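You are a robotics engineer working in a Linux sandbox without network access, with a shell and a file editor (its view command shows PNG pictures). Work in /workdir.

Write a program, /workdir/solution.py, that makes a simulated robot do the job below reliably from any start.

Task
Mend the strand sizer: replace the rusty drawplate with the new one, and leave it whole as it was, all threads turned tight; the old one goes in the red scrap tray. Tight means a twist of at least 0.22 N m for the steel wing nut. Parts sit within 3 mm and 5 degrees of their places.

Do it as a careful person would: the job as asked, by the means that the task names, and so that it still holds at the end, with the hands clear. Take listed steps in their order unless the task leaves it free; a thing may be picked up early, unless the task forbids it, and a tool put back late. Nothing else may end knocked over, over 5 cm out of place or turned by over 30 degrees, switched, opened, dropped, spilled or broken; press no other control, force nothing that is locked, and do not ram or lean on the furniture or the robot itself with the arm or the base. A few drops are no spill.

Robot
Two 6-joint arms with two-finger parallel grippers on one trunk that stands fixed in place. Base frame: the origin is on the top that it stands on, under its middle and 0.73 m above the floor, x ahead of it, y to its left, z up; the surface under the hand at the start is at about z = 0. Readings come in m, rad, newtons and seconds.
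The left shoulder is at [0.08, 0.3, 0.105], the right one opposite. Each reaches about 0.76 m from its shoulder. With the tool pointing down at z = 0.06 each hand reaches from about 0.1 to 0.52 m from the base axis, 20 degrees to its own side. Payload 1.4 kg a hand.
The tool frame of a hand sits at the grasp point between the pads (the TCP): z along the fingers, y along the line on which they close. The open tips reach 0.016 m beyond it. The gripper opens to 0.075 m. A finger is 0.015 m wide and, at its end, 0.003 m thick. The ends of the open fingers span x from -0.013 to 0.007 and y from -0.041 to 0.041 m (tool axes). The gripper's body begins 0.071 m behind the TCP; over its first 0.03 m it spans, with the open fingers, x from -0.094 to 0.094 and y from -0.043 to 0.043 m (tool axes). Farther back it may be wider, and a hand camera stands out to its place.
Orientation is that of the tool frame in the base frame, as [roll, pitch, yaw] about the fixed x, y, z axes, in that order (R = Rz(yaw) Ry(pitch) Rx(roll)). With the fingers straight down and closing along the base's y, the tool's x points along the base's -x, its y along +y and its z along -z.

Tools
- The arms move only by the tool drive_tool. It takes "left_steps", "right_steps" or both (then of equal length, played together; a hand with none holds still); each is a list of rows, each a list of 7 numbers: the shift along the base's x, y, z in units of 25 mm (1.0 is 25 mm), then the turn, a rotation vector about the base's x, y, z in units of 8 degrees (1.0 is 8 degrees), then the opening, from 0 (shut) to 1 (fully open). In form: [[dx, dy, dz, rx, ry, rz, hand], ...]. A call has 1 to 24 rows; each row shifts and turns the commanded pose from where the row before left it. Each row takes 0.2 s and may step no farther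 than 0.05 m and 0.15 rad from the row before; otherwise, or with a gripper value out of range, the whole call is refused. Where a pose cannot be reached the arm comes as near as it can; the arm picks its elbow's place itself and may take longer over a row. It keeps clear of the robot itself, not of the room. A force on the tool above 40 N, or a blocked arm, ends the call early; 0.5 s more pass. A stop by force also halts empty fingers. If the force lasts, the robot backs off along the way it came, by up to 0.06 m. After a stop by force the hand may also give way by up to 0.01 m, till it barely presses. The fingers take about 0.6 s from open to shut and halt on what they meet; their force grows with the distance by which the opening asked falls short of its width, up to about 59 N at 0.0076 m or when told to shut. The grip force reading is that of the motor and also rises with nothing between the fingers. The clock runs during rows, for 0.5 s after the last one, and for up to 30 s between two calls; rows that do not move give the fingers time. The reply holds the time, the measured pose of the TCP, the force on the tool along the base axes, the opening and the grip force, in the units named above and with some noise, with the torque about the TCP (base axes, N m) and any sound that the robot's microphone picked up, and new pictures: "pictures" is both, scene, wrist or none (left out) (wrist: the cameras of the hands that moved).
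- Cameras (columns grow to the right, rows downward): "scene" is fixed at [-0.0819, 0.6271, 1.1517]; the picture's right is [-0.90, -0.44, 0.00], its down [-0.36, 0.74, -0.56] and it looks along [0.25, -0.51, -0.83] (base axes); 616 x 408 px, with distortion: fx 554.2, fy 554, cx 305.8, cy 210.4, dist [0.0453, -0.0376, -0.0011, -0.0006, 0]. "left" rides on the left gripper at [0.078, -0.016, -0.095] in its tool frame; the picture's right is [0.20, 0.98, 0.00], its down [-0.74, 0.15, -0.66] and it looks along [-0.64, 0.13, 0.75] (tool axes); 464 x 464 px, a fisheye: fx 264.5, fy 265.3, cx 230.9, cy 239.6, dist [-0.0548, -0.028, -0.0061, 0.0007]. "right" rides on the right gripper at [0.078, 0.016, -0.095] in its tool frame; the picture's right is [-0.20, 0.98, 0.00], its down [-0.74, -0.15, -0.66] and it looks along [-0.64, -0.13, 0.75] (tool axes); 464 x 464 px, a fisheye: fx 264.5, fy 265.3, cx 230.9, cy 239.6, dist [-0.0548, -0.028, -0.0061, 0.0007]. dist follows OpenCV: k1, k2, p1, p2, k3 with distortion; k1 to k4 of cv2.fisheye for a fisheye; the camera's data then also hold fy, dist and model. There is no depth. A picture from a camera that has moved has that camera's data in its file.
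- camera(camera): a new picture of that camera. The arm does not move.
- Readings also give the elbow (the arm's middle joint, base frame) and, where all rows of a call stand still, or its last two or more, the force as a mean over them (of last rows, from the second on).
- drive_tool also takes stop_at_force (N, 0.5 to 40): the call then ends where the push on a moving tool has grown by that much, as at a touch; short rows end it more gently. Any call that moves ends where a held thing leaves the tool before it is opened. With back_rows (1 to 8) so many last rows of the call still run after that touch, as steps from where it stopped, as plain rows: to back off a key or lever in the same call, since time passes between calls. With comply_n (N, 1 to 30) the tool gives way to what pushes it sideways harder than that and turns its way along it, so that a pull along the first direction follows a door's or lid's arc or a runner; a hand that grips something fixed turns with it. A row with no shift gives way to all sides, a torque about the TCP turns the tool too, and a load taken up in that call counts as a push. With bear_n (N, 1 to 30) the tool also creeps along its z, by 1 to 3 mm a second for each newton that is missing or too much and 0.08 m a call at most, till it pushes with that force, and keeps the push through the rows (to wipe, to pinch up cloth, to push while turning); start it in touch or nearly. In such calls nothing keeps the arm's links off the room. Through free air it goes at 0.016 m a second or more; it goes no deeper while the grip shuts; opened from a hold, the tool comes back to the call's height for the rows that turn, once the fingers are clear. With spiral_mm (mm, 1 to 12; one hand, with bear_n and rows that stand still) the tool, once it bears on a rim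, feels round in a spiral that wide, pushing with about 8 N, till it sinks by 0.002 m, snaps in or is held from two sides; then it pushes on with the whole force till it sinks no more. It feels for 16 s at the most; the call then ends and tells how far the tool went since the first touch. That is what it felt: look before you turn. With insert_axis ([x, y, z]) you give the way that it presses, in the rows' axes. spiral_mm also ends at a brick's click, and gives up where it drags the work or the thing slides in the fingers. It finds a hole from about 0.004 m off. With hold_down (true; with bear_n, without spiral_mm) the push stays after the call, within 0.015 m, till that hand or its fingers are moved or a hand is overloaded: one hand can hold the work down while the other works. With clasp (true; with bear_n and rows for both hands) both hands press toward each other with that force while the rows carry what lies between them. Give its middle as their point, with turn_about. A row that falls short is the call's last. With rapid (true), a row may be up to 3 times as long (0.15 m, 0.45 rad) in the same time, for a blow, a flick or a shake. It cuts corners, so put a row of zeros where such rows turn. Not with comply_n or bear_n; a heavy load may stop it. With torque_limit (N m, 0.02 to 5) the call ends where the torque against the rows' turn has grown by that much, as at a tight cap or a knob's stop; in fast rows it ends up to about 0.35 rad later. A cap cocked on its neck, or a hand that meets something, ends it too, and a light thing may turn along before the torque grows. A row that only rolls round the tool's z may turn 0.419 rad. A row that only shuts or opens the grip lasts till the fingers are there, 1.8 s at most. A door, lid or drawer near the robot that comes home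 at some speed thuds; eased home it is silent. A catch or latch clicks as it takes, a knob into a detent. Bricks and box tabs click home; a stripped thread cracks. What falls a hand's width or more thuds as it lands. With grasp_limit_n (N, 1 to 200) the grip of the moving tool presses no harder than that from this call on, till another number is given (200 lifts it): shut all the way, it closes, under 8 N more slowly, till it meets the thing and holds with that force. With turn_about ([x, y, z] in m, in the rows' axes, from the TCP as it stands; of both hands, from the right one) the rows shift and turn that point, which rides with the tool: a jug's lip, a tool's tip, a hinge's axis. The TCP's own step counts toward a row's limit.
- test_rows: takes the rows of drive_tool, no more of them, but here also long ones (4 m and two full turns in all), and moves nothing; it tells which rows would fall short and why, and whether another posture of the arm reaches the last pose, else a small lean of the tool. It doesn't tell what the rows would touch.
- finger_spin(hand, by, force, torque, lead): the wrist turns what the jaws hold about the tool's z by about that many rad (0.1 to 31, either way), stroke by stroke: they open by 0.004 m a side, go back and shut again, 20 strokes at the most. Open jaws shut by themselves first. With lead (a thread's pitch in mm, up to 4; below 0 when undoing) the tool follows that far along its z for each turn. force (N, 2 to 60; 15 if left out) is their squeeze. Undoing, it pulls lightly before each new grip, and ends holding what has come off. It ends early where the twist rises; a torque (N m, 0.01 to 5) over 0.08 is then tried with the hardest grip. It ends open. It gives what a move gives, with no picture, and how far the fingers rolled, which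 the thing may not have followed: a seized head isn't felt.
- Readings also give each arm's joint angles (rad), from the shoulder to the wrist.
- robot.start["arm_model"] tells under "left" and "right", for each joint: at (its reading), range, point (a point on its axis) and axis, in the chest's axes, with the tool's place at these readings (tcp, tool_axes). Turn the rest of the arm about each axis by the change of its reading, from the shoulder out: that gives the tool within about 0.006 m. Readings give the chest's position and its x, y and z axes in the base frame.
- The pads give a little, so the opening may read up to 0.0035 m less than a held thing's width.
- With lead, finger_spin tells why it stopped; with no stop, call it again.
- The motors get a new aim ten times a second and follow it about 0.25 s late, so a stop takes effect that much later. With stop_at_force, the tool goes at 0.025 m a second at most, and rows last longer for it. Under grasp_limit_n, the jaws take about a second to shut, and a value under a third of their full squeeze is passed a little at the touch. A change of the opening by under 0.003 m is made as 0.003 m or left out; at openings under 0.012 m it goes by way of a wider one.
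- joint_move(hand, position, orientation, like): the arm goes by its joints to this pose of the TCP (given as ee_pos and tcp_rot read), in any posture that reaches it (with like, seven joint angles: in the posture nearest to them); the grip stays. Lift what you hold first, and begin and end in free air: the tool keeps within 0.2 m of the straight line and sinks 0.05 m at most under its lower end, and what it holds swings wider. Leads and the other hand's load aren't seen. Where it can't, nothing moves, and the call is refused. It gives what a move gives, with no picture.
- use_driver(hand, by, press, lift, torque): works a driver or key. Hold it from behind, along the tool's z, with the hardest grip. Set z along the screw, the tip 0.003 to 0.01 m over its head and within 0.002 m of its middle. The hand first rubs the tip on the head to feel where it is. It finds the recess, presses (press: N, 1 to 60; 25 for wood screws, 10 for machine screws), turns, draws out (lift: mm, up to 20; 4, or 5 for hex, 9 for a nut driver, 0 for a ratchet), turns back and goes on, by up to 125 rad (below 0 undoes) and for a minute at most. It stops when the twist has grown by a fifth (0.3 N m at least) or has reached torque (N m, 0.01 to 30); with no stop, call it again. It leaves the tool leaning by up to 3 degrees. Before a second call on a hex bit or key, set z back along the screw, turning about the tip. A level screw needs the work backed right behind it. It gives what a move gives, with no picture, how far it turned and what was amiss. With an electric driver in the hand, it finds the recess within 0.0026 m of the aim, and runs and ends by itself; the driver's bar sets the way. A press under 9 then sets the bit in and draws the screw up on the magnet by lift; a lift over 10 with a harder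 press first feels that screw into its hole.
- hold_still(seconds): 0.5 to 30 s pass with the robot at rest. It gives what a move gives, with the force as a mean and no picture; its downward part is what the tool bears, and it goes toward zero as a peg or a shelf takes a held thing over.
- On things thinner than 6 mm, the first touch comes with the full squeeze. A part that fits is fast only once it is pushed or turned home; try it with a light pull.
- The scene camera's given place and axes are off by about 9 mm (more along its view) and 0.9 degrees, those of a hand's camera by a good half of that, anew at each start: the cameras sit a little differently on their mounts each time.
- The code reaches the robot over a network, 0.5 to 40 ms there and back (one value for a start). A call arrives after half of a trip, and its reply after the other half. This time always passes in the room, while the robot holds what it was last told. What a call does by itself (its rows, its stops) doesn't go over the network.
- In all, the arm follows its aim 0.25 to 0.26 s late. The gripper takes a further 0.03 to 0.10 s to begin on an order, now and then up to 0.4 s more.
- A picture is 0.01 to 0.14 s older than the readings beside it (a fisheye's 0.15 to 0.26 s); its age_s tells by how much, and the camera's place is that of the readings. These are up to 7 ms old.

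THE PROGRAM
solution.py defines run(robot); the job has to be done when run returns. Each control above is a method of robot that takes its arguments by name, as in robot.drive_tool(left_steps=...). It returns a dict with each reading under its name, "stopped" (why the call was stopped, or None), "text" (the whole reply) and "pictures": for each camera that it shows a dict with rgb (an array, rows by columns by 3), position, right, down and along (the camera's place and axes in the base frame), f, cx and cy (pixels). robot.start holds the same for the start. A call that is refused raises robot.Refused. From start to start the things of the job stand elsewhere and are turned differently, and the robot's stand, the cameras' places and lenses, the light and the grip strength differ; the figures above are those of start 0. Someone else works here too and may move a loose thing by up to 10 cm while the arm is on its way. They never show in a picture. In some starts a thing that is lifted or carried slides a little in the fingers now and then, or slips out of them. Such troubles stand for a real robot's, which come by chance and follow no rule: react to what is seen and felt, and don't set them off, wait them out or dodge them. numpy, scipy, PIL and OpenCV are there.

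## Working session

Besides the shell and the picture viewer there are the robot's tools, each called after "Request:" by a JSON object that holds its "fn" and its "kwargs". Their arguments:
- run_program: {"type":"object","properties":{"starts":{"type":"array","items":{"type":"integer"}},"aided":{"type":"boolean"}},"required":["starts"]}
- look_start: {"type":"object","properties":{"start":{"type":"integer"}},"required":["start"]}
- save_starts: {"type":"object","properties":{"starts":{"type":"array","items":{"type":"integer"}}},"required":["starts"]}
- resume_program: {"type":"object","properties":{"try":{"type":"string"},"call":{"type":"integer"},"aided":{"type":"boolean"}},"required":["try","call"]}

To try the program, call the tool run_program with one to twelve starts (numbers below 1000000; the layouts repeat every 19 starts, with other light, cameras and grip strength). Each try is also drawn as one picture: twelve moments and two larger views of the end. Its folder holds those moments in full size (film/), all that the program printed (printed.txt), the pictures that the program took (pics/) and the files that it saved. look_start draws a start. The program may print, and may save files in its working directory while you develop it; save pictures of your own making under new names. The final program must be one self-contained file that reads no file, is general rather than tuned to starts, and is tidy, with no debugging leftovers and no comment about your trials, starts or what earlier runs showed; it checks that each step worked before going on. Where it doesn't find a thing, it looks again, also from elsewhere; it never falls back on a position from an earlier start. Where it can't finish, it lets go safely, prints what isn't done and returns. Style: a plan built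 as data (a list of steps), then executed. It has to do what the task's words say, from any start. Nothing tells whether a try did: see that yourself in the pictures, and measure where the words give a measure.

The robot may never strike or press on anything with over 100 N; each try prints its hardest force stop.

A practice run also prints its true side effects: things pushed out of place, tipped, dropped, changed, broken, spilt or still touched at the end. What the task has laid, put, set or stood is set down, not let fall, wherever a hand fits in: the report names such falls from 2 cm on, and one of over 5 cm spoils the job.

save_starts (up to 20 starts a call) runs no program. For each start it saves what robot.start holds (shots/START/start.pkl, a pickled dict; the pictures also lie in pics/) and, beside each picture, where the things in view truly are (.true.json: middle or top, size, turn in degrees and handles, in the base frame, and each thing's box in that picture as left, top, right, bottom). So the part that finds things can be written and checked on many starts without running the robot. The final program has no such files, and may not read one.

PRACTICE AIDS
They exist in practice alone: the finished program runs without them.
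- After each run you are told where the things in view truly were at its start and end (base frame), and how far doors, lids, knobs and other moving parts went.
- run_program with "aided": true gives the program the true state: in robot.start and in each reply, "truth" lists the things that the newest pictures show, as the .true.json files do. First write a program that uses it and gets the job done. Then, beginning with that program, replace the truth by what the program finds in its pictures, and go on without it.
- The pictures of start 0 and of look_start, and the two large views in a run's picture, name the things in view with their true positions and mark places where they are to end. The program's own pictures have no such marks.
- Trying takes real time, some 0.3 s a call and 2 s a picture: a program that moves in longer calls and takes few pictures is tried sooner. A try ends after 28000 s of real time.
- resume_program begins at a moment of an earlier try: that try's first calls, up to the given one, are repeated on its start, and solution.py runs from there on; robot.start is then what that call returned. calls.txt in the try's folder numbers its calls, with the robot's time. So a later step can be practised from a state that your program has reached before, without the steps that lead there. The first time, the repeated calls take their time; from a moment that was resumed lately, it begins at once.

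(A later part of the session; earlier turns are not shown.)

```bash
cd /workdir && cat src/e_arm.py && cat dev.py drops.py tmp/stub.py tmp/stub0.py
```

```text
from d_things import *  # dev


# ---------------------------------------------------------------- the arms

MOST_ROLL = 150 * DEG


class Trouble(Exception):
    """A step did not come out as it should."""


class Chain:
    """The joints of one arm, as the robot describes them."""

    USED = [0, 1, 3, 4, 5, 6]

    def __init__(self, model, chest):
        self.zero, self.range = (np.array(model[key])[self.USED] for key in ("at", "range"))
        self.points = carry(chest, np.array(model["point"])[self.USED])
        self.axes = unit(np.array(model["axis"])[self.USED] @ chest[:3, :3].T)
        self.tool = chest @ pose(model["tcp"], Rotation.from_matrix(np.transpose(model["tool_axes"])).as_matrix())

    def forward(self, angles):
        """The tool's pose, and how it moves with each joint."""
        frame, axes, points = np.eye(4), [], []
        for turn, axis, point in zip(rot(self.axes * (angles - self.zero)[:, None]), self.axes, self.points):
            axes.append(frame[:3, :3] @ axis)
            points.append(carry(frame, point))
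            frame = frame @ pose(point - turn @ point, turn)
        frame = frame @ self.tool
        return frame, np.hstack([np.cross(axes, frame[:3, 3] - points), axes]).T

    def inverse(self, goal, angles):
        for _ in range(40):
            frame, rates = self.forward(angles)
            miss = np.r_[goal[:3, 3] - frame[:3, 3], rotvec(goal[:3, :3] @ frame[:3, :3].T)]
            if abs(miss).max() < 2e-5:
                return angles
            step = np.linalg.solve(rates.T @ rates + 1e-6 * np.eye(6), rates.T @ miss)
            angles = angles + step * min(1, 0.4 / abs(step).max())
        return None

    def leeway(self, angles):
        return -1.0 if angles is None else min((angles - self.range[:, 0]).min(), (self.range[:, 1] - angles).min())


class Arm:
    """One arm. It learns from its pictures how its true pose in the sizer's frame differs from its readings."""

    STAND, OFFSET, SAG, MOUNT, PLAY = slice(0, 6), slice(6, 12), slice(12, 15), slice(15, 21), slice(21, 27)
    PLAY_SIZE = np.array([0.15, 0.12, 0.2, 0.3, 0.3, 0.3]) * DEG

    def __init__(self, robot, side):
        start = robot.start
        self.robot, self.side, self.stand = robot, side, pose()
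        self.chain = Chain(start["arm_model"][side], pose(start["chest position"], np.transpose(start["chest axes"])))
        self.state = np.zeros(27)
        self.state[self.SAG] = 0.0, 0.09, 0.0
        self.doubt = np.diag(np.r_[np.zeros(6), np.full(6, 2 * DEG), np.full(3, 0.05), np.full(3, 4.5 * MM),
                                   np.full(3, 0.35 * DEG), self.PLAY_SIZE] ** 2)
        self.angles = np.array(start[side + "_joint angles"])[Chain.USED]
        self.take(start)
        self.aim, self.grip = self.reading, 1.0
        self.load, self.grasp, self.held, self.resting = None, None, None, False
        self.mount = inv(self.reading) @ View(start["pictures"][side]).read

    # ---- where the hand is

    def anchor(self, sizer, doubt):
        """From now on, reckon in the frame of the sizer, which has about this pose in the base frame."""
        self.stand = inv(sizer)
        self.doubt[self.STAND, self.STAND] = doubt

    def take(self, reply):
        """Note the readings of a reply."""
        side = self.side
        self.reply = reply
        self.reading = pose(reply[side + "_ee_pos"], Rotation.from_euler("xyz", reply[side + "_tcp_rot"]).as_matrix())
        self.gap = reply[side + "_finger_gap"]
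        self.force = self.stand[:3, :3] @ reply[side + "_wrist_force"]
        self.torque = self.stand[:3, :3] @ reply[side + "_ft_torque"]
        rough = np.array(reply[side + "_joint angles"])[Chain.USED]
        exact = self.chain.inverse(self.reading, rough)
        angles = rough if exact is None else exact
        kept = np.ones(27)
        kept[self.PLAY] = np.exp(-abs(angles - self.angles) / 0.25 - 0.02)
        self.state, self.doubt = kept * self.state, np.outer(kept, kept) * self.doubt
        self.doubt[self.PLAY, self.PLAY] += np.diag((1 - kept[self.PLAY] ** 2) * self.PLAY_SIZE ** 2)
        self.angles = angles

    def bend(self, state, angles):
        """How far the joints truly are from their readings."""
        levers = -self.chain.forward(angles)[1][2, 1:4]
        return state[self.OFFSET] + state[self.PLAY] + np.r_[0, state[self.SAG] * (levers - 0.15), 0, 0]

    def tool_at(self, state, angles):
        return motion(state[self.STAND]) @ self.stand @ self.chain.forward(angles + self.bend(state, angles))[0]

    def camera_at(self, state):
        return self.tool_at(state, self.angles) @ motion(state[self.MOUNT]) @ self.mount

    def hand_at(self, state):
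        """The tool's pose in the camera's frame."""
        return inv(motion(state[self.MOUNT]) @ self.mount)

    tool = property(lambda self: self.tool_at(self.state, self.angles))
    camera = property(lambda self: self.camera_at(self.state))
    hand = property(lambda self: self.hand_at(self.state))
    shoulder = property(lambda self: carry(motion(self.state[self.STAND]) @ self.stand, self.chain.points[0]))

    def rates(self, predict, state):
        back = inv(predict(state))
        return np.column_stack([six_of(back @ predict(state + d)) for d in np.eye(27) * 1e-5]) / 1e-5

    def expect(self, predict):
        """A pose that follows from the state, and its doubt."""
        rates = self.rates(predict, self.state)
        return predict(self.state), rates @ self.doubt @ rates.T + spread(0.1 * MM, 0.03 * DEG)

    def learn(self, predict, fit):
        """Correct the state by a pose that was measured in a picture."""
        noise = np.linalg.inv(fit.info + np.linalg.inv(spread(0.1, 1.0))) + spread(0.1 * MM, 0.03 * DEG)
        state = self.state
        for _ in range(3):
            rates = self.rates(predict, state)
            gain = self.doubt @ rates.T @ np.linalg.inv(rates @ self.doubt @ rates.T + noise)
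            state = self.state + gain @ (six_of(inv(predict(state)) @ fit.place) + rates @ (state - self.state))
        doubt = self.doubt - gain @ rates @ self.doubt
        self.state, self.doubt = state, (doubt + doubt.T) / 2

    # ---- moving

    def azimuth(self, point):
        return heading(np.asarray(point) - self.shoulder)

    def polar(self, tool):
        """A tool pose as azimuth and radius round the shoulder, roll, and the two parts of its lean."""
        azimuth, lean = self.azimuth(tool[:3, 3]), np.cross(-EZ, tool[:3, 2])
        lean = unit(lean) * slant(tool)
        roll = wrap(heading(rot(-lean) @ -tool[:3, 0]) - azimuth)
        return np.array([azimuth, np.linalg.norm((tool[:3, 3] - self.shoulder)[:2]), roll, *lean[:2]])

    def at_polar(self, height, azimuth, radius, roll=0.0, *lean):
        at = np.r_[self.shoulder[:2] + radius * np.array([np.cos(azimuth), np.sin(azimuth)]), height]
        return pose(at, rot([*(lean or (0, 0)), 0]) @ downward(at, azimuth + roll)[:3, :3])

    def drawn_in(self, height, azimuth, roll):
        """A pose close to the shoulder; azimuth and roll count toward the robot's middle."""
        inward = 1 if self.side == "right" else -1
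        return self.at_polar(height, heading(self.stand[:3, 0]) + inward * azimuth, 0.2, inward * roll)

    def solve(self, goal):
        """The joint readings at which the tool truly has this pose, or None."""
        azimuth, _, roll = self.polar(goal)[:3]
        seed = np.array([(azimuth - heading(self.stand[:3, 0])) * np.sign(self.chain.axes[0, 2]), 0.1, 1.7, 1.2,
                         np.pi / 2, roll * np.sign(self.chain.axes[5, 2])])
        true = self.chain.inverse(inv(motion(self.state[self.STAND]) @ self.stand) @ goal, seed)
        return None if true is None else true - self.bend(self.state, true - self.bend(self.state, true))

    def eased(self, goal):
        """A pose, leaning outward no more than it takes to reach it, and the joint readings for it."""
        lean, (outward, radius, roll) = 0.0, self.polar(goal)[:3]
        while lean < 30 * DEG and abs(roll) < MOST_ROLL and radius < 0.6:
            leaning = pose(goal[:3, 3], tilt(lean, outward) @ goal[:3, :3])
            angles = self.solve(leaning)
            lack = 0.02 - self.chain.leeway(angles)
            if lack <= 0:
                return leaning, angles
            lean += min(0.45 * lack + 0.1 * DEG, 6 * DEG)
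        raise Trouble(f"the {self.side} arm does not reach a pose")

    def strain(self, goal):
        """The lean that the arm would have to add to reach a pose, and more if the wrist is rolled near its end."""
        try:
            leaning, angles = self.eased(goal)
            return np.linalg.norm(rotvec(leaning @ inv(goal))) + 0.3 * max(0, abs(angles[5]) + 0.15 - self.chain.range[5, 1])
        except Trouble:
            return np.inf

    def aim_for(self, goal):
        return self.chain.forward(self.eased(goal)[1])[0]

    def drive(self, aims, grips=None, picture=False, **options):
        """Play commanded poses, one a row. Tells why the call stopped, or None."""
        grips = grips or [self.grip] * len(aims)
        for first in range(0, len(aims), 24):
            rows, at = [], self.aim
            for aim, grip in zip(aims[first:first + 24], grips[first:]):
                step = np.r_[aim[:3, 3] - at[:3, 3], rotvec(aim @ inv(at))].round(4)  # the robot takes no finer steps
                at = pose(at[:3, 3] + step[:3], rot(step[3:]) @ at[:3, :3])
                rows.append([*(step[:3] / 0.025), *(step[3:] / (8 * DEG)), float(grip)])
            shots = {"pictures": "wrist"} if picture and first + 24 >= len(aims) else {}
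            self.take(self.robot.drive_tool(**{self.side + "_steps": rows}, **shots, **options))
            self.grip = rows[-1][6]
            cut = self.reply["stopped"] or "out of reach" in self.reply["text"]
            self.aim = self.reading if cut else at
            if self.load and self.gap < max(self.grasp.width - 5.5 * MM, 0.7 * MM):
                lost, self.load = self.load, None
                lost.fell, lost.last_known = True, self.tool[:3, 3]
                raise Trouble(f"the {lost.name} has slipped out of the fingers")
            if cut:
                return self.reply["stopped"] or "out of reach"
        return None

    @staticmethod
    def line(start, end, stride):
        """Commanded poses on the straight way between two. A mere roll may go in longer rows."""
        shift, turn = end[:3, 3] - start[:3, 3], rotvec(end @ inv(start))
        way, angle = np.linalg.norm(shift), np.linalg.norm(turn)
        off_axis = np.linalg.norm(np.cross(turn, start[:3, 2]))
        count = min(max(way / stride, angle / 0.145), max(way / (1.3 * MM), angle / 0.41, off_axis / (2 * DEG)))
        count = max(1, int(np.ceil(count)))
        return [pose(start[:3, 3] + shift * t, rot(turn * t) @ start[:3, :3]) for t in np.arange(1, count + 1) / count]

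    def way(self, start, goals, stride=0.035):
        aims = [start]
        for goal in goals:
            aims += self.line(aims[-1], self.aim_for(goal), stride)
        return aims[1:]

    def move(self, *goals, stride=0.035, **options):
        return self.drive(self.way(self.aim, goals, stride), **options)

    def creep(self, goal, stride=0.01, **options):
        """A short move that allows for how far the soft joints now trail their command."""
        lag = (self.aim[:3, 3] - self.reading[:3, 3]).clip(-3 * MM, 3 * MM)
        twist = rotvec(self.aim @ inv(self.reading)).clip(-DEG, DEG)
        aim = self.aim_for(goal)
        return self.drive(self.line(self.aim, pose(aim[:3, 3] + lag, rot(twist) @ aim[:3, :3]), stride), **options)

    def arrive(self):
        """In free air the tool ends close to its command. If not, it is held up, or a stop has changed the command."""
        astray = apart(self.aim, self.reading, 0.1)
        held_up = astray > 8 * MM and np.linalg.norm(self.force) > 4
        if held_up:
            self.relax()
        if astray > 5 * MM:
            self.aim = self.reading
        self.unhindered(held_up and "something holds it up")

    def settle(self, goal, within=0.7 * MM):
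        for _ in range(5):
            if apart(self.eased(goal)[0], self.tool, 0.06) < within:
                return
            self.unhindered(self.creep(goal))

    def unhindered(self, stopped):
        if stopped:
            raise Trouble(f"the {self.side} arm was stopped: {stopped}")

    def relax(self):
        """Take the command back to where the tool is, so that it presses on nothing."""
        self.drive(self.line(self.aim, self.reading, 0.01))

    def open(self, *gaps, **options):
        return self.drive([self.aim] * len(gaps), [np.clip(gap / 0.075, 0, 1) for gap in gaps], **options)

    def picture(self):
        return View(self.robot.camera(camera=self.side)["pictures"][self.side])
"""dev harness: runs PLAN steps with checkpoints, logs and overlays"""
from dv import *
import os, traceback, g_job, f_bench, c_view
from g_job import *
SKIP=('left_','right_','chest','clock','right joints','left joints','stops so','taken')
class Rec:
    def __init__(s,robot,n0=0): s.robot=robot;s.start=robot.start;s.Refused=robot.Refused;s.log=[('start',{},robot.start)];s.truth=robot.start.get('truth');s.n=n0;s.clock=0
    def __getattr__(s,n):
        def f(**k):
            r=getattr(s.robot,n)(**k);s.n+=1;s.log.append((n,k,{a:b for a,b in r.items() if a!='pictures' or KEEP}));s.clock=r.get('clock',s.clock)
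            if r.get('truth'): s.truth=r['truth']
            ex=[l for l in r['text'].split('\n') if l and not l.startswith(SKIP)]
            if ex and n!='camera': print('   !',s.n,[e[:95] for e in ex])
            return r
        return f
KEEP=False
G=dict(R=None,fits=[],view=None,job=None,origin=None)
_fit=Fit.__init__
def fit_init(self,view,*a,**k):
    _fit(self,view,*a,**k);self.view=view;G['fits'].append(self)
Fit.__init__=fit_init
def flush():
    v=G['view']
    if v is None: return
    im=canvas(v,2);best={}
    for f in G['fits']:
        if f.view is v and hasattr(f,'good'):
            k=len(f.outline.view.size)*0+f.nplanes
            if k not in best or f.match>=best[k].match: best[k]=f
    for f in best.values(): drawfit(im,f)
    cv2.imwrite(f'v{v.n:04d}.jpg',label(im,f'{v.n} '+' '.join(f'{f.match:.2f}/{f.count}' for f in best.values())))
    G['fits']=[];G['view']=None
def fit_init2(self,view,shape,*a,**k):
    self.nplanes=len(shape.planes);fit_init(self,view,shape,*a,**k)
Fit.__init__=fit_init2
_pic=Arm.picture
def picture(self):
    flush();r=self.robot.camera(camera=self.side)['pictures'][self.side];v=View(r);v.n=G['R'].n;G['view']=v;v.shot=r;return v
Arm.picture=picture
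_sv=Mover.scene_view
def scene_view(self):
    flush();v=_sv(self);v.n=G['R'].n;G['view']=v;return v
Mover.scene_view=scene_view
_look=Bench.look
def look(self,arm,**k):
    t0=arm.tool;h0=arm.held;v=_look(self,arm,**k)
    s=f'  look {v.n} {arm.side} tool {arm.tool[:3,3]*1000} located {getattr(v,"located",None)} jump {np.r_[(arm.tool-t0)[:3,3]*1000,np.degrees(rotvec(arm.tool@inv(t0)))]}'
    if arm.load: s+=f'\n       felt {getattr(v,"felt",None)} held {arm.held[:3,3]*1000} change {mmdeg(six_of(inv(h0)@arm.held))} at {mmdeg(six_of(arm.tool@arm.held))}'
    print(s);truth()
    os.makedirs('views',exist_ok=True)
    pickle.dump(dict(shot=v.shot,pose=v.pose,doubt=v.doubt,hand=arm.hand,gap=arm.gap,side=arm.side,load=arm.load and arm.load.name,held=arm.held,
        places={t.name:t.place for t in self.things()},mounted={p.name:p.mounted for p in self.parts.values()},truth=G['R'].truth,origin=G['origin']),open(f'views/{v.n:04d}.pkl','wb'))
    return v
Bench.look=look
def truth():
    R=G['R']
    if not R.truth: return
    if G['origin'] is None:
        c=[t['centre'] for t in R.truth if t['name']=='green clamp bar']
        if c: G['origin']=np.array([c[0][0],c[0][1],0])
    if G['origin'] is None: return
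    now={(t['name'][-9:],*np.round((np.array(t['centre'])-G['origin'])*1000).astype(int).tolist(),t['yaw'],t['tilt']) for t in R.truth if 'centre' in t}
    seen=G.setdefault('seen',set());new=now-seen;seen|=now
    if new: print('       truth',sorted(new))
def traced(cls,name,show=lambda s,a,r:''):
    old=getattr(cls,name);static=isinstance(cls.__dict__[name],staticmethod)
    def f(self,*a,**k):
        r=old(*a,**k) if static else old(self,*a,**k)
        if G['R']: print(f'  {name} #{G["R"].n} t={G["R"].clock}',show(self,a,r))
        return r
    setattr(cls,name,f)
def st(arm): return f'tool {arm.tool[:3,3]*1000} roll {np.degrees(arm.polar(arm.tool)[2]):.0f} lag {(arm.reading-arm.aim)[:3,3]*1000} F {arm.force} Tz {arm.torque[2]:.2f} gap {arm.gap*1000:.1f}'
traced(Handler,'choose',lambda s,a,r:f'{a[0].name} {r[0].side} {r[1].tool[:3,3]*1000} w {r[1].width*1000:.0f}/{r[1].opening*1000:.0f} makeshift {r[1].makeshift:.2f} lean {np.degrees(slant(a[0].place@r[1].tool)):.0f} roll {np.degrees(r[0].polar(a[0].place@r[1].tool)[2]):.0f}')
traced(Handler,'parking',lambda s,a,r:f'{a[1].name} {mmdeg(six_of(r))}')
traced(Handler,'lower',lambda s,a,r:f'above {r*1000:.1f} '+st(a[0]))
traced(Handler,'lift',lambda s,a,r:st(a[0]))
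traced(Mover,'go',lambda s,a,r:st(a[0]))
traced(Job,'stroke',lambda s,a,r:f'{r} z {a[1].place[2,3]*1000:.1f} '+st(a[0]))
traced(Job,'comes_off',lambda s,a,r:f'{r} '+st(a[0]))
traced(Job,'tighten',lambda s,a,r:st(a[0]))
traced(Arm,'settle',lambda s,a,r:f'miss {apart(s.eased(a[0])[0],s.tool,.06)*1000:.1f} '+st(s))
for nm in ('follow','find','follow_nut','seated'): traced(Bench,nm,lambda s,a,r:f'{a[1].name} {r} '+(f'{mmdeg(six_of(a[1].place))}' if a[1].place is not None else ''))
def where(p): return f'{p.place[:3,3]*1000} tilt {np.degrees(np.arccos(p.place[2,2].clip(-1,1))):.0f}' if p.place is not None else None
traced(Bench,'identify',lambda s,a,r:f'{a[1].name} near {a[2][0][:3,3]*1000} {r} merit {s.last[0]:.2f} {where(a[1])}')
traced(Bench,'oddities',lambda s,a,r:f'view {getattr(a[0],"n",0)} '+' '.join(f'{m*1e6:.0f}@{(p*1000).round()}' for m,p in r))
traced(Handler,'release',lambda s,a,r:st(a[0]))
traced(Handler,'square_up',lambda s,a,r:st(a[0]))
traced(Handler,'grip',lambda s,a,r:st(a[0]))
def save(job,name):
    rs=[(a,a.robot,a.reply) for a in job.arms];R=job.robot;job.robot=None
    for a,_,r in rs: a.robot=None;a.reply={k:v for k,v in r.items() if k!='pictures'}
    pickle.dump((job,R.n,G['origin']),open(name,'wb'));job.robot=R
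    for a,_,r in rs: a.robot=R;a.reply=r
def load(name,robot):
    job,n,G['origin']=pickle.load(open(name,'rb'));R=Rec(robot,n);job.robot=R
    fresh=Bench();job.bench.__dict__.setdefault('shunned',[])
    for a in job.arms: a.__dict__.setdefault('halted',False)
    for old,new in zip([job.bench.sizer,job.bench.robot,job.bench.tray,job.bench.rack,job.bench.leaflet,*job.bench.parts.values()],[fresh.sizer,fresh.robot,fresh.tray,fresh.rack,fresh.leaflet,*fresh.parts.values()]):
        keep={k:v for k,v in old.__dict__.items() if k in('place','mounted')};old.__dict__.update(new.__dict__);old.__dict__.update(keep)
    for a in job.arms: a.robot=R
    return job,R
def run_steps(robot,first=0,last=99,ck=None,extra=None,before=None):
    sys.stdout=open('out.txt','w',buffering=1);t0=time.time()
    if ck: job,R=load(f'/workdir/runs/{ck}/ck{first}.pkl',robot)
    else: R=Rec(robot);job=None
    G['R']=R;truth()
    try:
        job=job or Job(R)
        if extra: extra(job,R)
        else:
          for i,(step,name) in list(enumerate(PLAN))[first:last]:
            print(f'== {i} {step} {name} call {R.n} t={R.clock} real {time.time()-t0:.0f}')
            if before: before(job,i)
            if not job.attempt(getattr(job,step),*([job.bench.parts[name]] if name else [])):
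                print('GAVE UP',i,step,name,file=sys.__stdout__);print('GAVE UP')
                job.attempt(job.let_go);break
            if before: before(job,-1)
            save(job,f'ck{i+1}.pkl')
    except Exception as e:
        traceback.print_exc(file=sys.stdout);print('FAILED',repr(e),file=sys.__stdout__)
    finally:
        flush();print('real',time.time()-t0,'cpu',time.process_time());pickle.dump(R.log,open('log.pkl','wb'));sys.stdout=sys.__stdout__
        if job and before: before(job,-1)
        if job: save(job,'end.pkl')
"""dev: let parts go in mid air or on their side, and let the plan recover"""
import dev
from dev import *
def hook(schedule,seed):
    """schedule: {step index: 'drop'|'tip'}"""
    rng=np.random.default_rng(seed)
    def before(job,i):
        for a in job.arms: a.__dict__.pop('drive',None)
        for k in ('stance','set_down'): job.__dict__.pop(k,None)
        kind=schedule.get(i)
        if kind=='drop':
            for arm in job.arms:
                def drive(aims,grips=None,arm=arm,**k):
                    if arm.load and np.linalg.norm((aims[-1]-arm.aim)[:2,3])>.03:
                        for a in job.arms: a.__dict__.pop('drive',None)
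                        row=int(rng.integers(0,max(1,len(aims)-1)));aims=aims[:row+1]+aims[row:row+1]*6
                        grips=[arm.grip]*row+[(arm.grasp.width+.012)/.075]*3+[0]*4
                        print('LET GO',arm.load.name,'row',row)
                    return Arm.drive(arm,aims,grips,**k)
                arm.drive=drive
        if kind=='tip':
            name=PLAN[i][1]
            def set_down(arm,place):
                del job.set_down
                part=arm.load;base=place@inv(arm.held);lean=(78 if name=='clamp bar' else 70)*DEG
                opts=[]
                for s in (-1,1):
                  for h in (.012,.02,.03,.045):
                    t=shifted(base,EZ*h)@pose(turn=rot(EX*s*lean));pts=swept([t],arm.gap+.02)
                    if pts[:,2].min()>.002 and job.bench.clearance(pts,part)>.01 and arm.strain(t)<.01: opts.append((h,t));break
                if not opts: print('NO TIP');return Handler.set_down(job,arm,place)
                t=min(opts,key=lambda o:o[0])[1]
                print('TIP',name,t[2,3]);arm.move(shifted(t,EZ*.02),t);arm.load=None;arm.open(arm.grasp.width+.012,arm.grasp.width+.02)
                clear=shifted(arm.tool,t[:3,2]*(-.04,-.04,0)+EZ*.003);arm.move(clear,shifted(clear,EZ*.02),shifted(levelled(clear),EZ*.045));arm.load=part;arm.open(0,0)
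            job.set_down=set_down
    return before
import sys,os; sys.path.insert(0,'/workdir'); sys.path.insert(0,'/workdir/tmp')
import dev, drops, force
F={100:'trouble',101:5.0,102:-5.0,103:'trouble'}
S={104:{1:'drop',9:'drop'},105:{5:'drop',11:'drop'}}
def run(robot):
    s=int(os.getcwd().split('start')[-1])
    dev.run_steps(robot,0,99,before=force.hook(F[s]) if s in F else drops.hook(S[s],s) if s in S else None)
import sys,os; sys.path.insert(0,'/workdir'); sys.path.insert(0,'/workdir/tmp')
import dev
def run(robot):
    dev.run_steps(robot,0,99)
```

```bash
cd /workdir && cat src/d_things.py && cat src/a_geom.py
```

```text
from c_view import *  # dev


# ---------------------------------------------------------------- the things of the job (mm)
# The sizer's frame serves as the room's: its origin is on the bench under the sizer's middle, y runs along the
# clamp bar to the left, z up. A loose part's origin is the middle of its underside.

STUD_Y, STUD_TOP, POST_TOP, THREAD_TOP, PITCH = 74 * MM, 125 * MM, 80 * MM, 117.5 * MM, 1.25 * MM
TIP = 15.5 * MM


def chamfered(x, y, z, cut):
    return box(both(x), both(y - cut), (z,)) + box(both(x - cut), both(y), (z,))


def placed(pieces, place):
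    return [(carry(place, np.array(corners) * MM) / MM, colour) for corners, colour in pieces]


FRAME = [(box(both(44.8), both(124.9), (1.5, 22.2)), "wood")]
FRAME += [(box(both(16.8), (47 * s, 91.7 * s), (22.2, 80)), "wood") for s in (-1, 1)]
STUDS = [(drum(4, (80, 122), 74 * s, 12) + drum(2.7, (125,), 74 * s, 12), "steel") for s in (-1, 1)]
BAR = [(box(both(17), both(91.9), (0, 16)), "green")]
COLLAR = [(drum(11, (0, 14.2)), "brass")]
WING = [(8, 3.4), (10.9, 2.9), (17.2, 5.7), (24.5, 16.2), (21.3, 22.9), (13.7, 20.7), (8, 10)]
NUT = [(drum(9.45, (0, 11.3)), "steel")]
NUT += [([(r * s, y, z) for r, z in WING for y in both(1.5)], "steel") for s in (-1, 1)]
OLD_PLATE, NEW_PLATE = ([(box(both(1.5), both(55), (0, 55)), colour)] for colour in ("rust", "steel"))
# Standing on wood, the new plate mirrors it: only its top edge stands out.
NEW_PLATE_STANDING = Shape((box(both(1.5), both(55), (54.9, 55)), "grey"), (box(both(1.5), both(55), (0, 54.9)), "wood"))
RACK = [(box(both(24.9), both(75), (0, 5)), "wood")]
RACK += [(box((2 * s, 13.8 * s), both(57.7), (5, 20.5)), "wood") for s in (-1, 1)]
RACKED = pose(EZ * 6 * MM)
TRAY = [(box(both(58), both(83), (0, 4)), "red")]
TRAY += [(box((57 * s, 60 * s), both(84), (0, 30)), "red") for s in (-1, 1)]
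TRAY += [(box(both(60), (82 * s, 85 * s), (0, 30)), "red") for s in (-1, 1)]
TRAY_HULL = [(chamfered(57.7, 83, 1, 7) + chamfered(60.1, 84.6, 28, 7), "red")]
# The leaflet stands like a tent. It is given a berth at its ends, and more at its ridge, where the wrist passes.
LEAFLET_FOOT = np.array([96.5, 210]) * MM
LEAFLET = [(box(both(max(96.5 - 0.36 * z, 55)), both(235 + z / 5), (z, z + 30)), "grey") for z in range(0, 270, 30)]
ROBOT = [(drum(48, (0, 70)), "black"), (drum(26, (70, 600)), "black")]
ROBOT += [(box((15, 105), (255 * s, 345 * s), (0, 240)), "black") for s in (-1, 1)]
ROBOT += [(box((22, 98), (198 * s, 402 * s), (0, 5)), "black") for s in (-1, 1)]

# A finger's cross-sections in the tool's frame: z, x from, x to, y from, y to.
FINGER = np.array([(15.4, -6.7, 5.1, 0, 2.9), (-10.7, -29.2, 5.1, 0.6, 7.35), (-54.4, -61.6, 5.5, 3.6, 25.1)])
PALM = Shape((box((-90, 15), both(75), (-130, -50)), "black"))


def finger_cuts(gap, side, sections=FINGER):
    return [box((a, b), side * (gap / MM / 2 + np.array([c, d])), (z,)) for z, a, b, c, d in sections]


def fingers(gap):
    cuts = [finger_cuts(gap, side) for side in (-1, 1)]
    return Shape(*[(finger[k] + finger[k + 1], "black") for finger in cuts for k in (0, 1)])


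def finger_edges(gap):
    """Points along the edges of the fingers' ends."""
    return np.vstack([np.linspace(*finger_cuts(gap, side)[:2], 20).reshape(-1, 3) for side in (-1, 1)]) * MM


def hand_points(gap):
    """Points all over the hand, in the tool's frame: the fingers with a wide berth, its body, wrist and camera."""
    points = []
    for t in np.linspace(0, 1, 9):
        ys = gap / MM / 2 + np.array([3.6 * t, 2.9 + 24 * t])
        points += box(np.linspace(-6.7 - 87.3 * t, 5.3, 2 + int(4 * t)), (*ys, *-ys), (15.4 - 81.4 * t,))
    points += box(np.linspace(-94, 7, 6), np.linspace(-50, 50, 6), (-66,))
    points += box((-94, -44, 7), (-50, 0, 50), np.arange(-100, -230, -30))
    points += box((35, 62, 92), (-30, 0, 30), (-82, -115))
    return np.array(points) * MM


class Thing:
    """Something on the bench: its shape, how it looks, and its pose if that is known."""

    def __init__(self, name, pieces, place=None, looks=None):
        self.name, self.pieces, self.place = name, pieces, place
        self.shape, self.looks, self.colour = Shape(*pieces), Shape(*(looks or pieces)), pieces[0][1]
        self.low, self.high = (np.array([edge(corners, axis=0) for corners, _ in pieces]) * MM for edge in (np.min, np.max))
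        self.size, self.middle = self.high.max(0) - self.low.min(0), (self.high.max(0) + self.low.min(0)) / 2
        # A nut mirrors what is round it and has thin wings: less of it shows, and only at the right turn.
        self.likeness, self.wobble = (0.42, np.arange(-20, 21, 10) * DEG) if pieces is NUT else (0.6, [0])

    def distance(self, points):
        """How far points are from the boxes round the thing's pieces."""
        inside = carry(inv(self.place), points)[..., None, :]
        return np.linalg.norm(inside - inside.clip(self.low, self.high), axis=-1).min(-1)

    def doubt(self, place, shift, turn, rise, tip=0.2 * DEG):
        """The doubt of a pose on a level top, in the thing's own frame."""
        return moved_doubt(pose(self.middle, inv(place)), spread(np.array([shift, shift, rise]), np.array([tip, tip, turn])))

    def laid(self, turn):
        """The pose in which the thing, turned like this, touches a level top with its middle over the origin."""
        corners = carry(pose(turn=turn), self.shape.corners - self.middle)
        return pose(-EZ * corners[:, 2].min(), turn) @ pose(-self.middle)


class Grasp:
    """The tool's pose in a part's frame, and the part's width there.

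    A makeshift grasp only serves to set up a part that lies turned as `lay` tells.
    """

    def __init__(self, tool, width, makeshift=0.0, spare=21 * MM, lay=np.eye(3)):
        self.tool, self.width, self.makeshift, self.lay = tool, width, makeshift, lay
        self.opening = min(width + spare, 0.075)


class Part(Thing):
    """A part that belongs at `home`, sinks to `seat` by its weight, and is free once its underside is above `entry`.

    `rests` are the ways in which it can lie: a turn, and after how many degrees round the vertical it looks the same.
    `pinches` are for a part that lies anyhow: the line on which the fingers close, a point on it, the width there,
    and how far the fingertips go beyond that line.
    """

    def __init__(self, name, pieces, bores, home, entry, grasps, rests, pinches):
        super().__init__(name, pieces, pose(home), pieces + bores)
        self.home, self.entry, self.grasps, self.rests, self.pinches = pose(home), entry, grasps, rests, pinches
        self.seat, self.mounted, self.fell, self.last_known, self.tried = self.home, True, False, self.home[:3, 3], []
        self.round, self.thin = self.size.max() < 0.06, self.size.min() < 0.005
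        corners = self.shape.corners
        self.points = np.linspace(corners, corners * (1, -1, 1), 1 if self.round else 15).reshape(-1, 3)

    def lowest(self, place):
        return carry(place, self.shape.corners)[:, 2].min()

    def off_seat(self):
        """How far the part is from its seat, whichever way round it is."""
        middle = np.linalg.norm(carry(self.place, self.middle) - carry(self.seat, self.middle))
        turn = slant(self.place) if self.round else max(slant(self.place), abs(self.place[1, 0]))
        return middle + turn * self.size.max() / 2

    def makeshifts(self):
        """Grasps from above for the part as it lies. The camera should be on the side where most of it is."""
        down = -self.place[2, :3]
        for rank, (across, at, width, deepest) in enumerate(self.pinches):
            along = unit(down - across * (across @ down))
            for way, pitch, short in product((-1, 1), (0, -15, 15, -30, 30, -40, 40), np.linspace(0, max(deepest, 2), 4)):
                z = rot(across * pitch * DEG) @ along
                tool = pose(at + z * ((deepest - short) * MM - TIP), np.column_stack([np.cross(way * across, z), way * across, z]))
                if z @ down > 0.72 and not self.shape.holds(carry(tool, finger_edges((width + 1) * MM))).any():
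                    averted = tool[:3, 0] @ (at - self.middle) > 15 * MM
                    for spare in (21, 9):
                        cost = 2 + 0.6 * rank + averted + 0.01 * abs(pitch) + 0.3 * short + 0.04 * (21 - spare)
                        yield Grasp(tool, width * MM, cost, spare * MM, self.place[:3, :3])


def grasps_across(hold, width):
    """Grasps across a long part: at its middle or a little aside, upright or leaning along it."""
    return [Grasp(downward((0, -way * aside * MM, hold), way * np.pi / 2, lean * DEG, way * np.pi / 2), width)
            for way in (-1, 1) for aside in (0, 15) for lean in (-10, -5, 0, 5, 10, 15)]


def nut(name, y):
    grasps = [Grasp(downward(EZ * 19.5 * MM, yaw), 19 * MM) for yaw in (0, np.pi)]
    rests = [(np.eye(3), 180), (rot(EX * 121 * DEG), 360)]
    rests += [(rot(EX * 90 * DEG) @ rot(EZ * roll * DEG), 360) for roll in (-19, 0, 19)]
    pinches = [(EZ, EZ * 5.6 * MM, 11.3, -0.5), (EX, EZ * 16.2 * MM, 49, 8)]
    part = Part(name, NUT, [(drum(4.1, (-0.1, 11.4)), "black")], (0, y, 110 * MM), STUD_TOP, grasps, rests, pinches)
    part.place, part.seat = part.home @ spin(np.pi / 2), pose((0, y, THREAD_TOP))
    return part


def collar(name, y):
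    grasps = [Grasp(downward(EZ * 18.5 * MM, yaw * DEG), 21.4 * MM) for yaw in range(0, 360, 30)]
    rests = [(np.eye(3), 1), (rot(EX * 90 * DEG), 180)]
    pinches = [(EZ, EZ * 7.1 * MM, 14.2, -0.5), (EX, EZ * 7.1 * MM, 21.4, 6)]
    return Part(name, COLLAR, [], (0, y, 96 * MM), STUD_TOP, grasps, rests, pinches)


def bar(name):
    bores = [(drum(4.7, (-0.1, 16.1), y), "black") for y in both(74)]
    rests = [(np.eye(3), 180), (rot(EY * 90 * DEG), 180)]
    pinches = [(across, np.array([0, y, 8]) * MM, width, depth)
               for y in (0, -30, 30) for across, width, depth in ((EX, 34, 5), (EZ, 16, 0))]
    return Part(name, BAR, bores, (0, 0, POST_TOP), STUD_TOP, grasps_across(19.5 * MM, 34 * MM), rests, pinches)


def plate(name, pieces, asides):
    rests = [(np.eye(3), 180), (rot(EY * 90 * DEG), 180)]
    pinches = [(EZ, np.array([0, y, 27.5]) * MM, 55, 4.5) for y in asides]
    return Part(name, pieces, [], (0, 0, 24.3 * MM), POST_TOP, grasps_across(50 * MM, 3 * MM), rests, pinches)
from contextlib import suppress
from copy import copy
from itertools import chain, product

import cv2
import numpy as np
from scipy.spatial import ConvexHull
from scipy.spatial.transform import Rotation

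MM = 0.001
DEG = np.pi / 180
EX, EY, EZ = np.eye(3)


# ---------------------------------------------------------------- rigid motions

def rot(vector):
    return Rotation.from_rotvec(np.array(vector, float)).as_matrix()


def rotvec(matrix):
    return Rotation.from_matrix(matrix[:3, :3]).as_rotvec()


def pose(at=(0, 0, 0), turn=None):
    out = np.eye(4)
    out[:3, 3] = at
    if turn is not None:
        out[:3, :3] = turn[:3, :3]
    return out


def inv(frame):
    return pose(-frame[:3, :3].T @ frame[:3, 3], frame[:3, :3].T)


def carry(frame, points):
    return np.asarray(points, float) @ frame[:3, :3].T + frame[:3, 3]


def motion(six):
    """The rigid motion of a shift and a rotation vector."""
    return pose(six[:3], rot(six[3:]))


def six_of(frame):
    return np.r_[frame[:3, 3], rotvec(frame)]


def apart(one, other, lever):
    """How far two poses are from each other, with 1 rad counted as `lever`."""
    return np.linalg.norm(six_of(inv(one) @ other) * np.repeat([1, lever], 3))


def spin(angle):
    return pose(turn=rot(EZ * angle))


def shifted(frame, by):
    return pose(frame[:3, 3] + by, frame)


def unit(vector):
    return vector / (np.linalg.norm(vector, axis=-1, keepdims=True) + 1e-12)


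def wrap(angle, period=2 * np.pi):
    return (angle + period / 2) % period - period / 2


def slant(frame):
    """The angle between a frame's z and the vertical."""
    return np.arccos(min(abs(frame[2, 2]), 1))


def tipping(place):
    """The angle by which a frame's z has turned away from pointing up."""
    return np.arccos(place[2, 2].clip(-1, 1))


def upright(place):
    """A pose turned the shortest way till its z points up."""
    return pose(place[:3, 3], rot(unit(np.cross(place[:3, 2], EZ)) * tipping(place)) @ place[:3, :3])


def levelled(tool):
    """A tool pose turned about its own x till the fingers close along a level line."""
    return tool @ pose(turn=rot(EX * np.arctan2(tool[2, 1], -tool[2, 2])))


def heading(vector):
    return np.arctan2(vector[1], vector[0])


def tilt(lean, toward):
    """The turn that makes downward fingers lean toward a heading."""
    return rot(lean * np.array([np.sin(toward), -np.cos(toward), 0]))


def downward(at, yaw, lean=0.0, toward=0.0):
    """A tool pose with the fingers down and the camera looking along `yaw`; the fingers may lean."""
    return pose(at, tilt(lean, toward) @ rot(EZ * yaw) @ np.diag([-1.0, 1, -1]))
```

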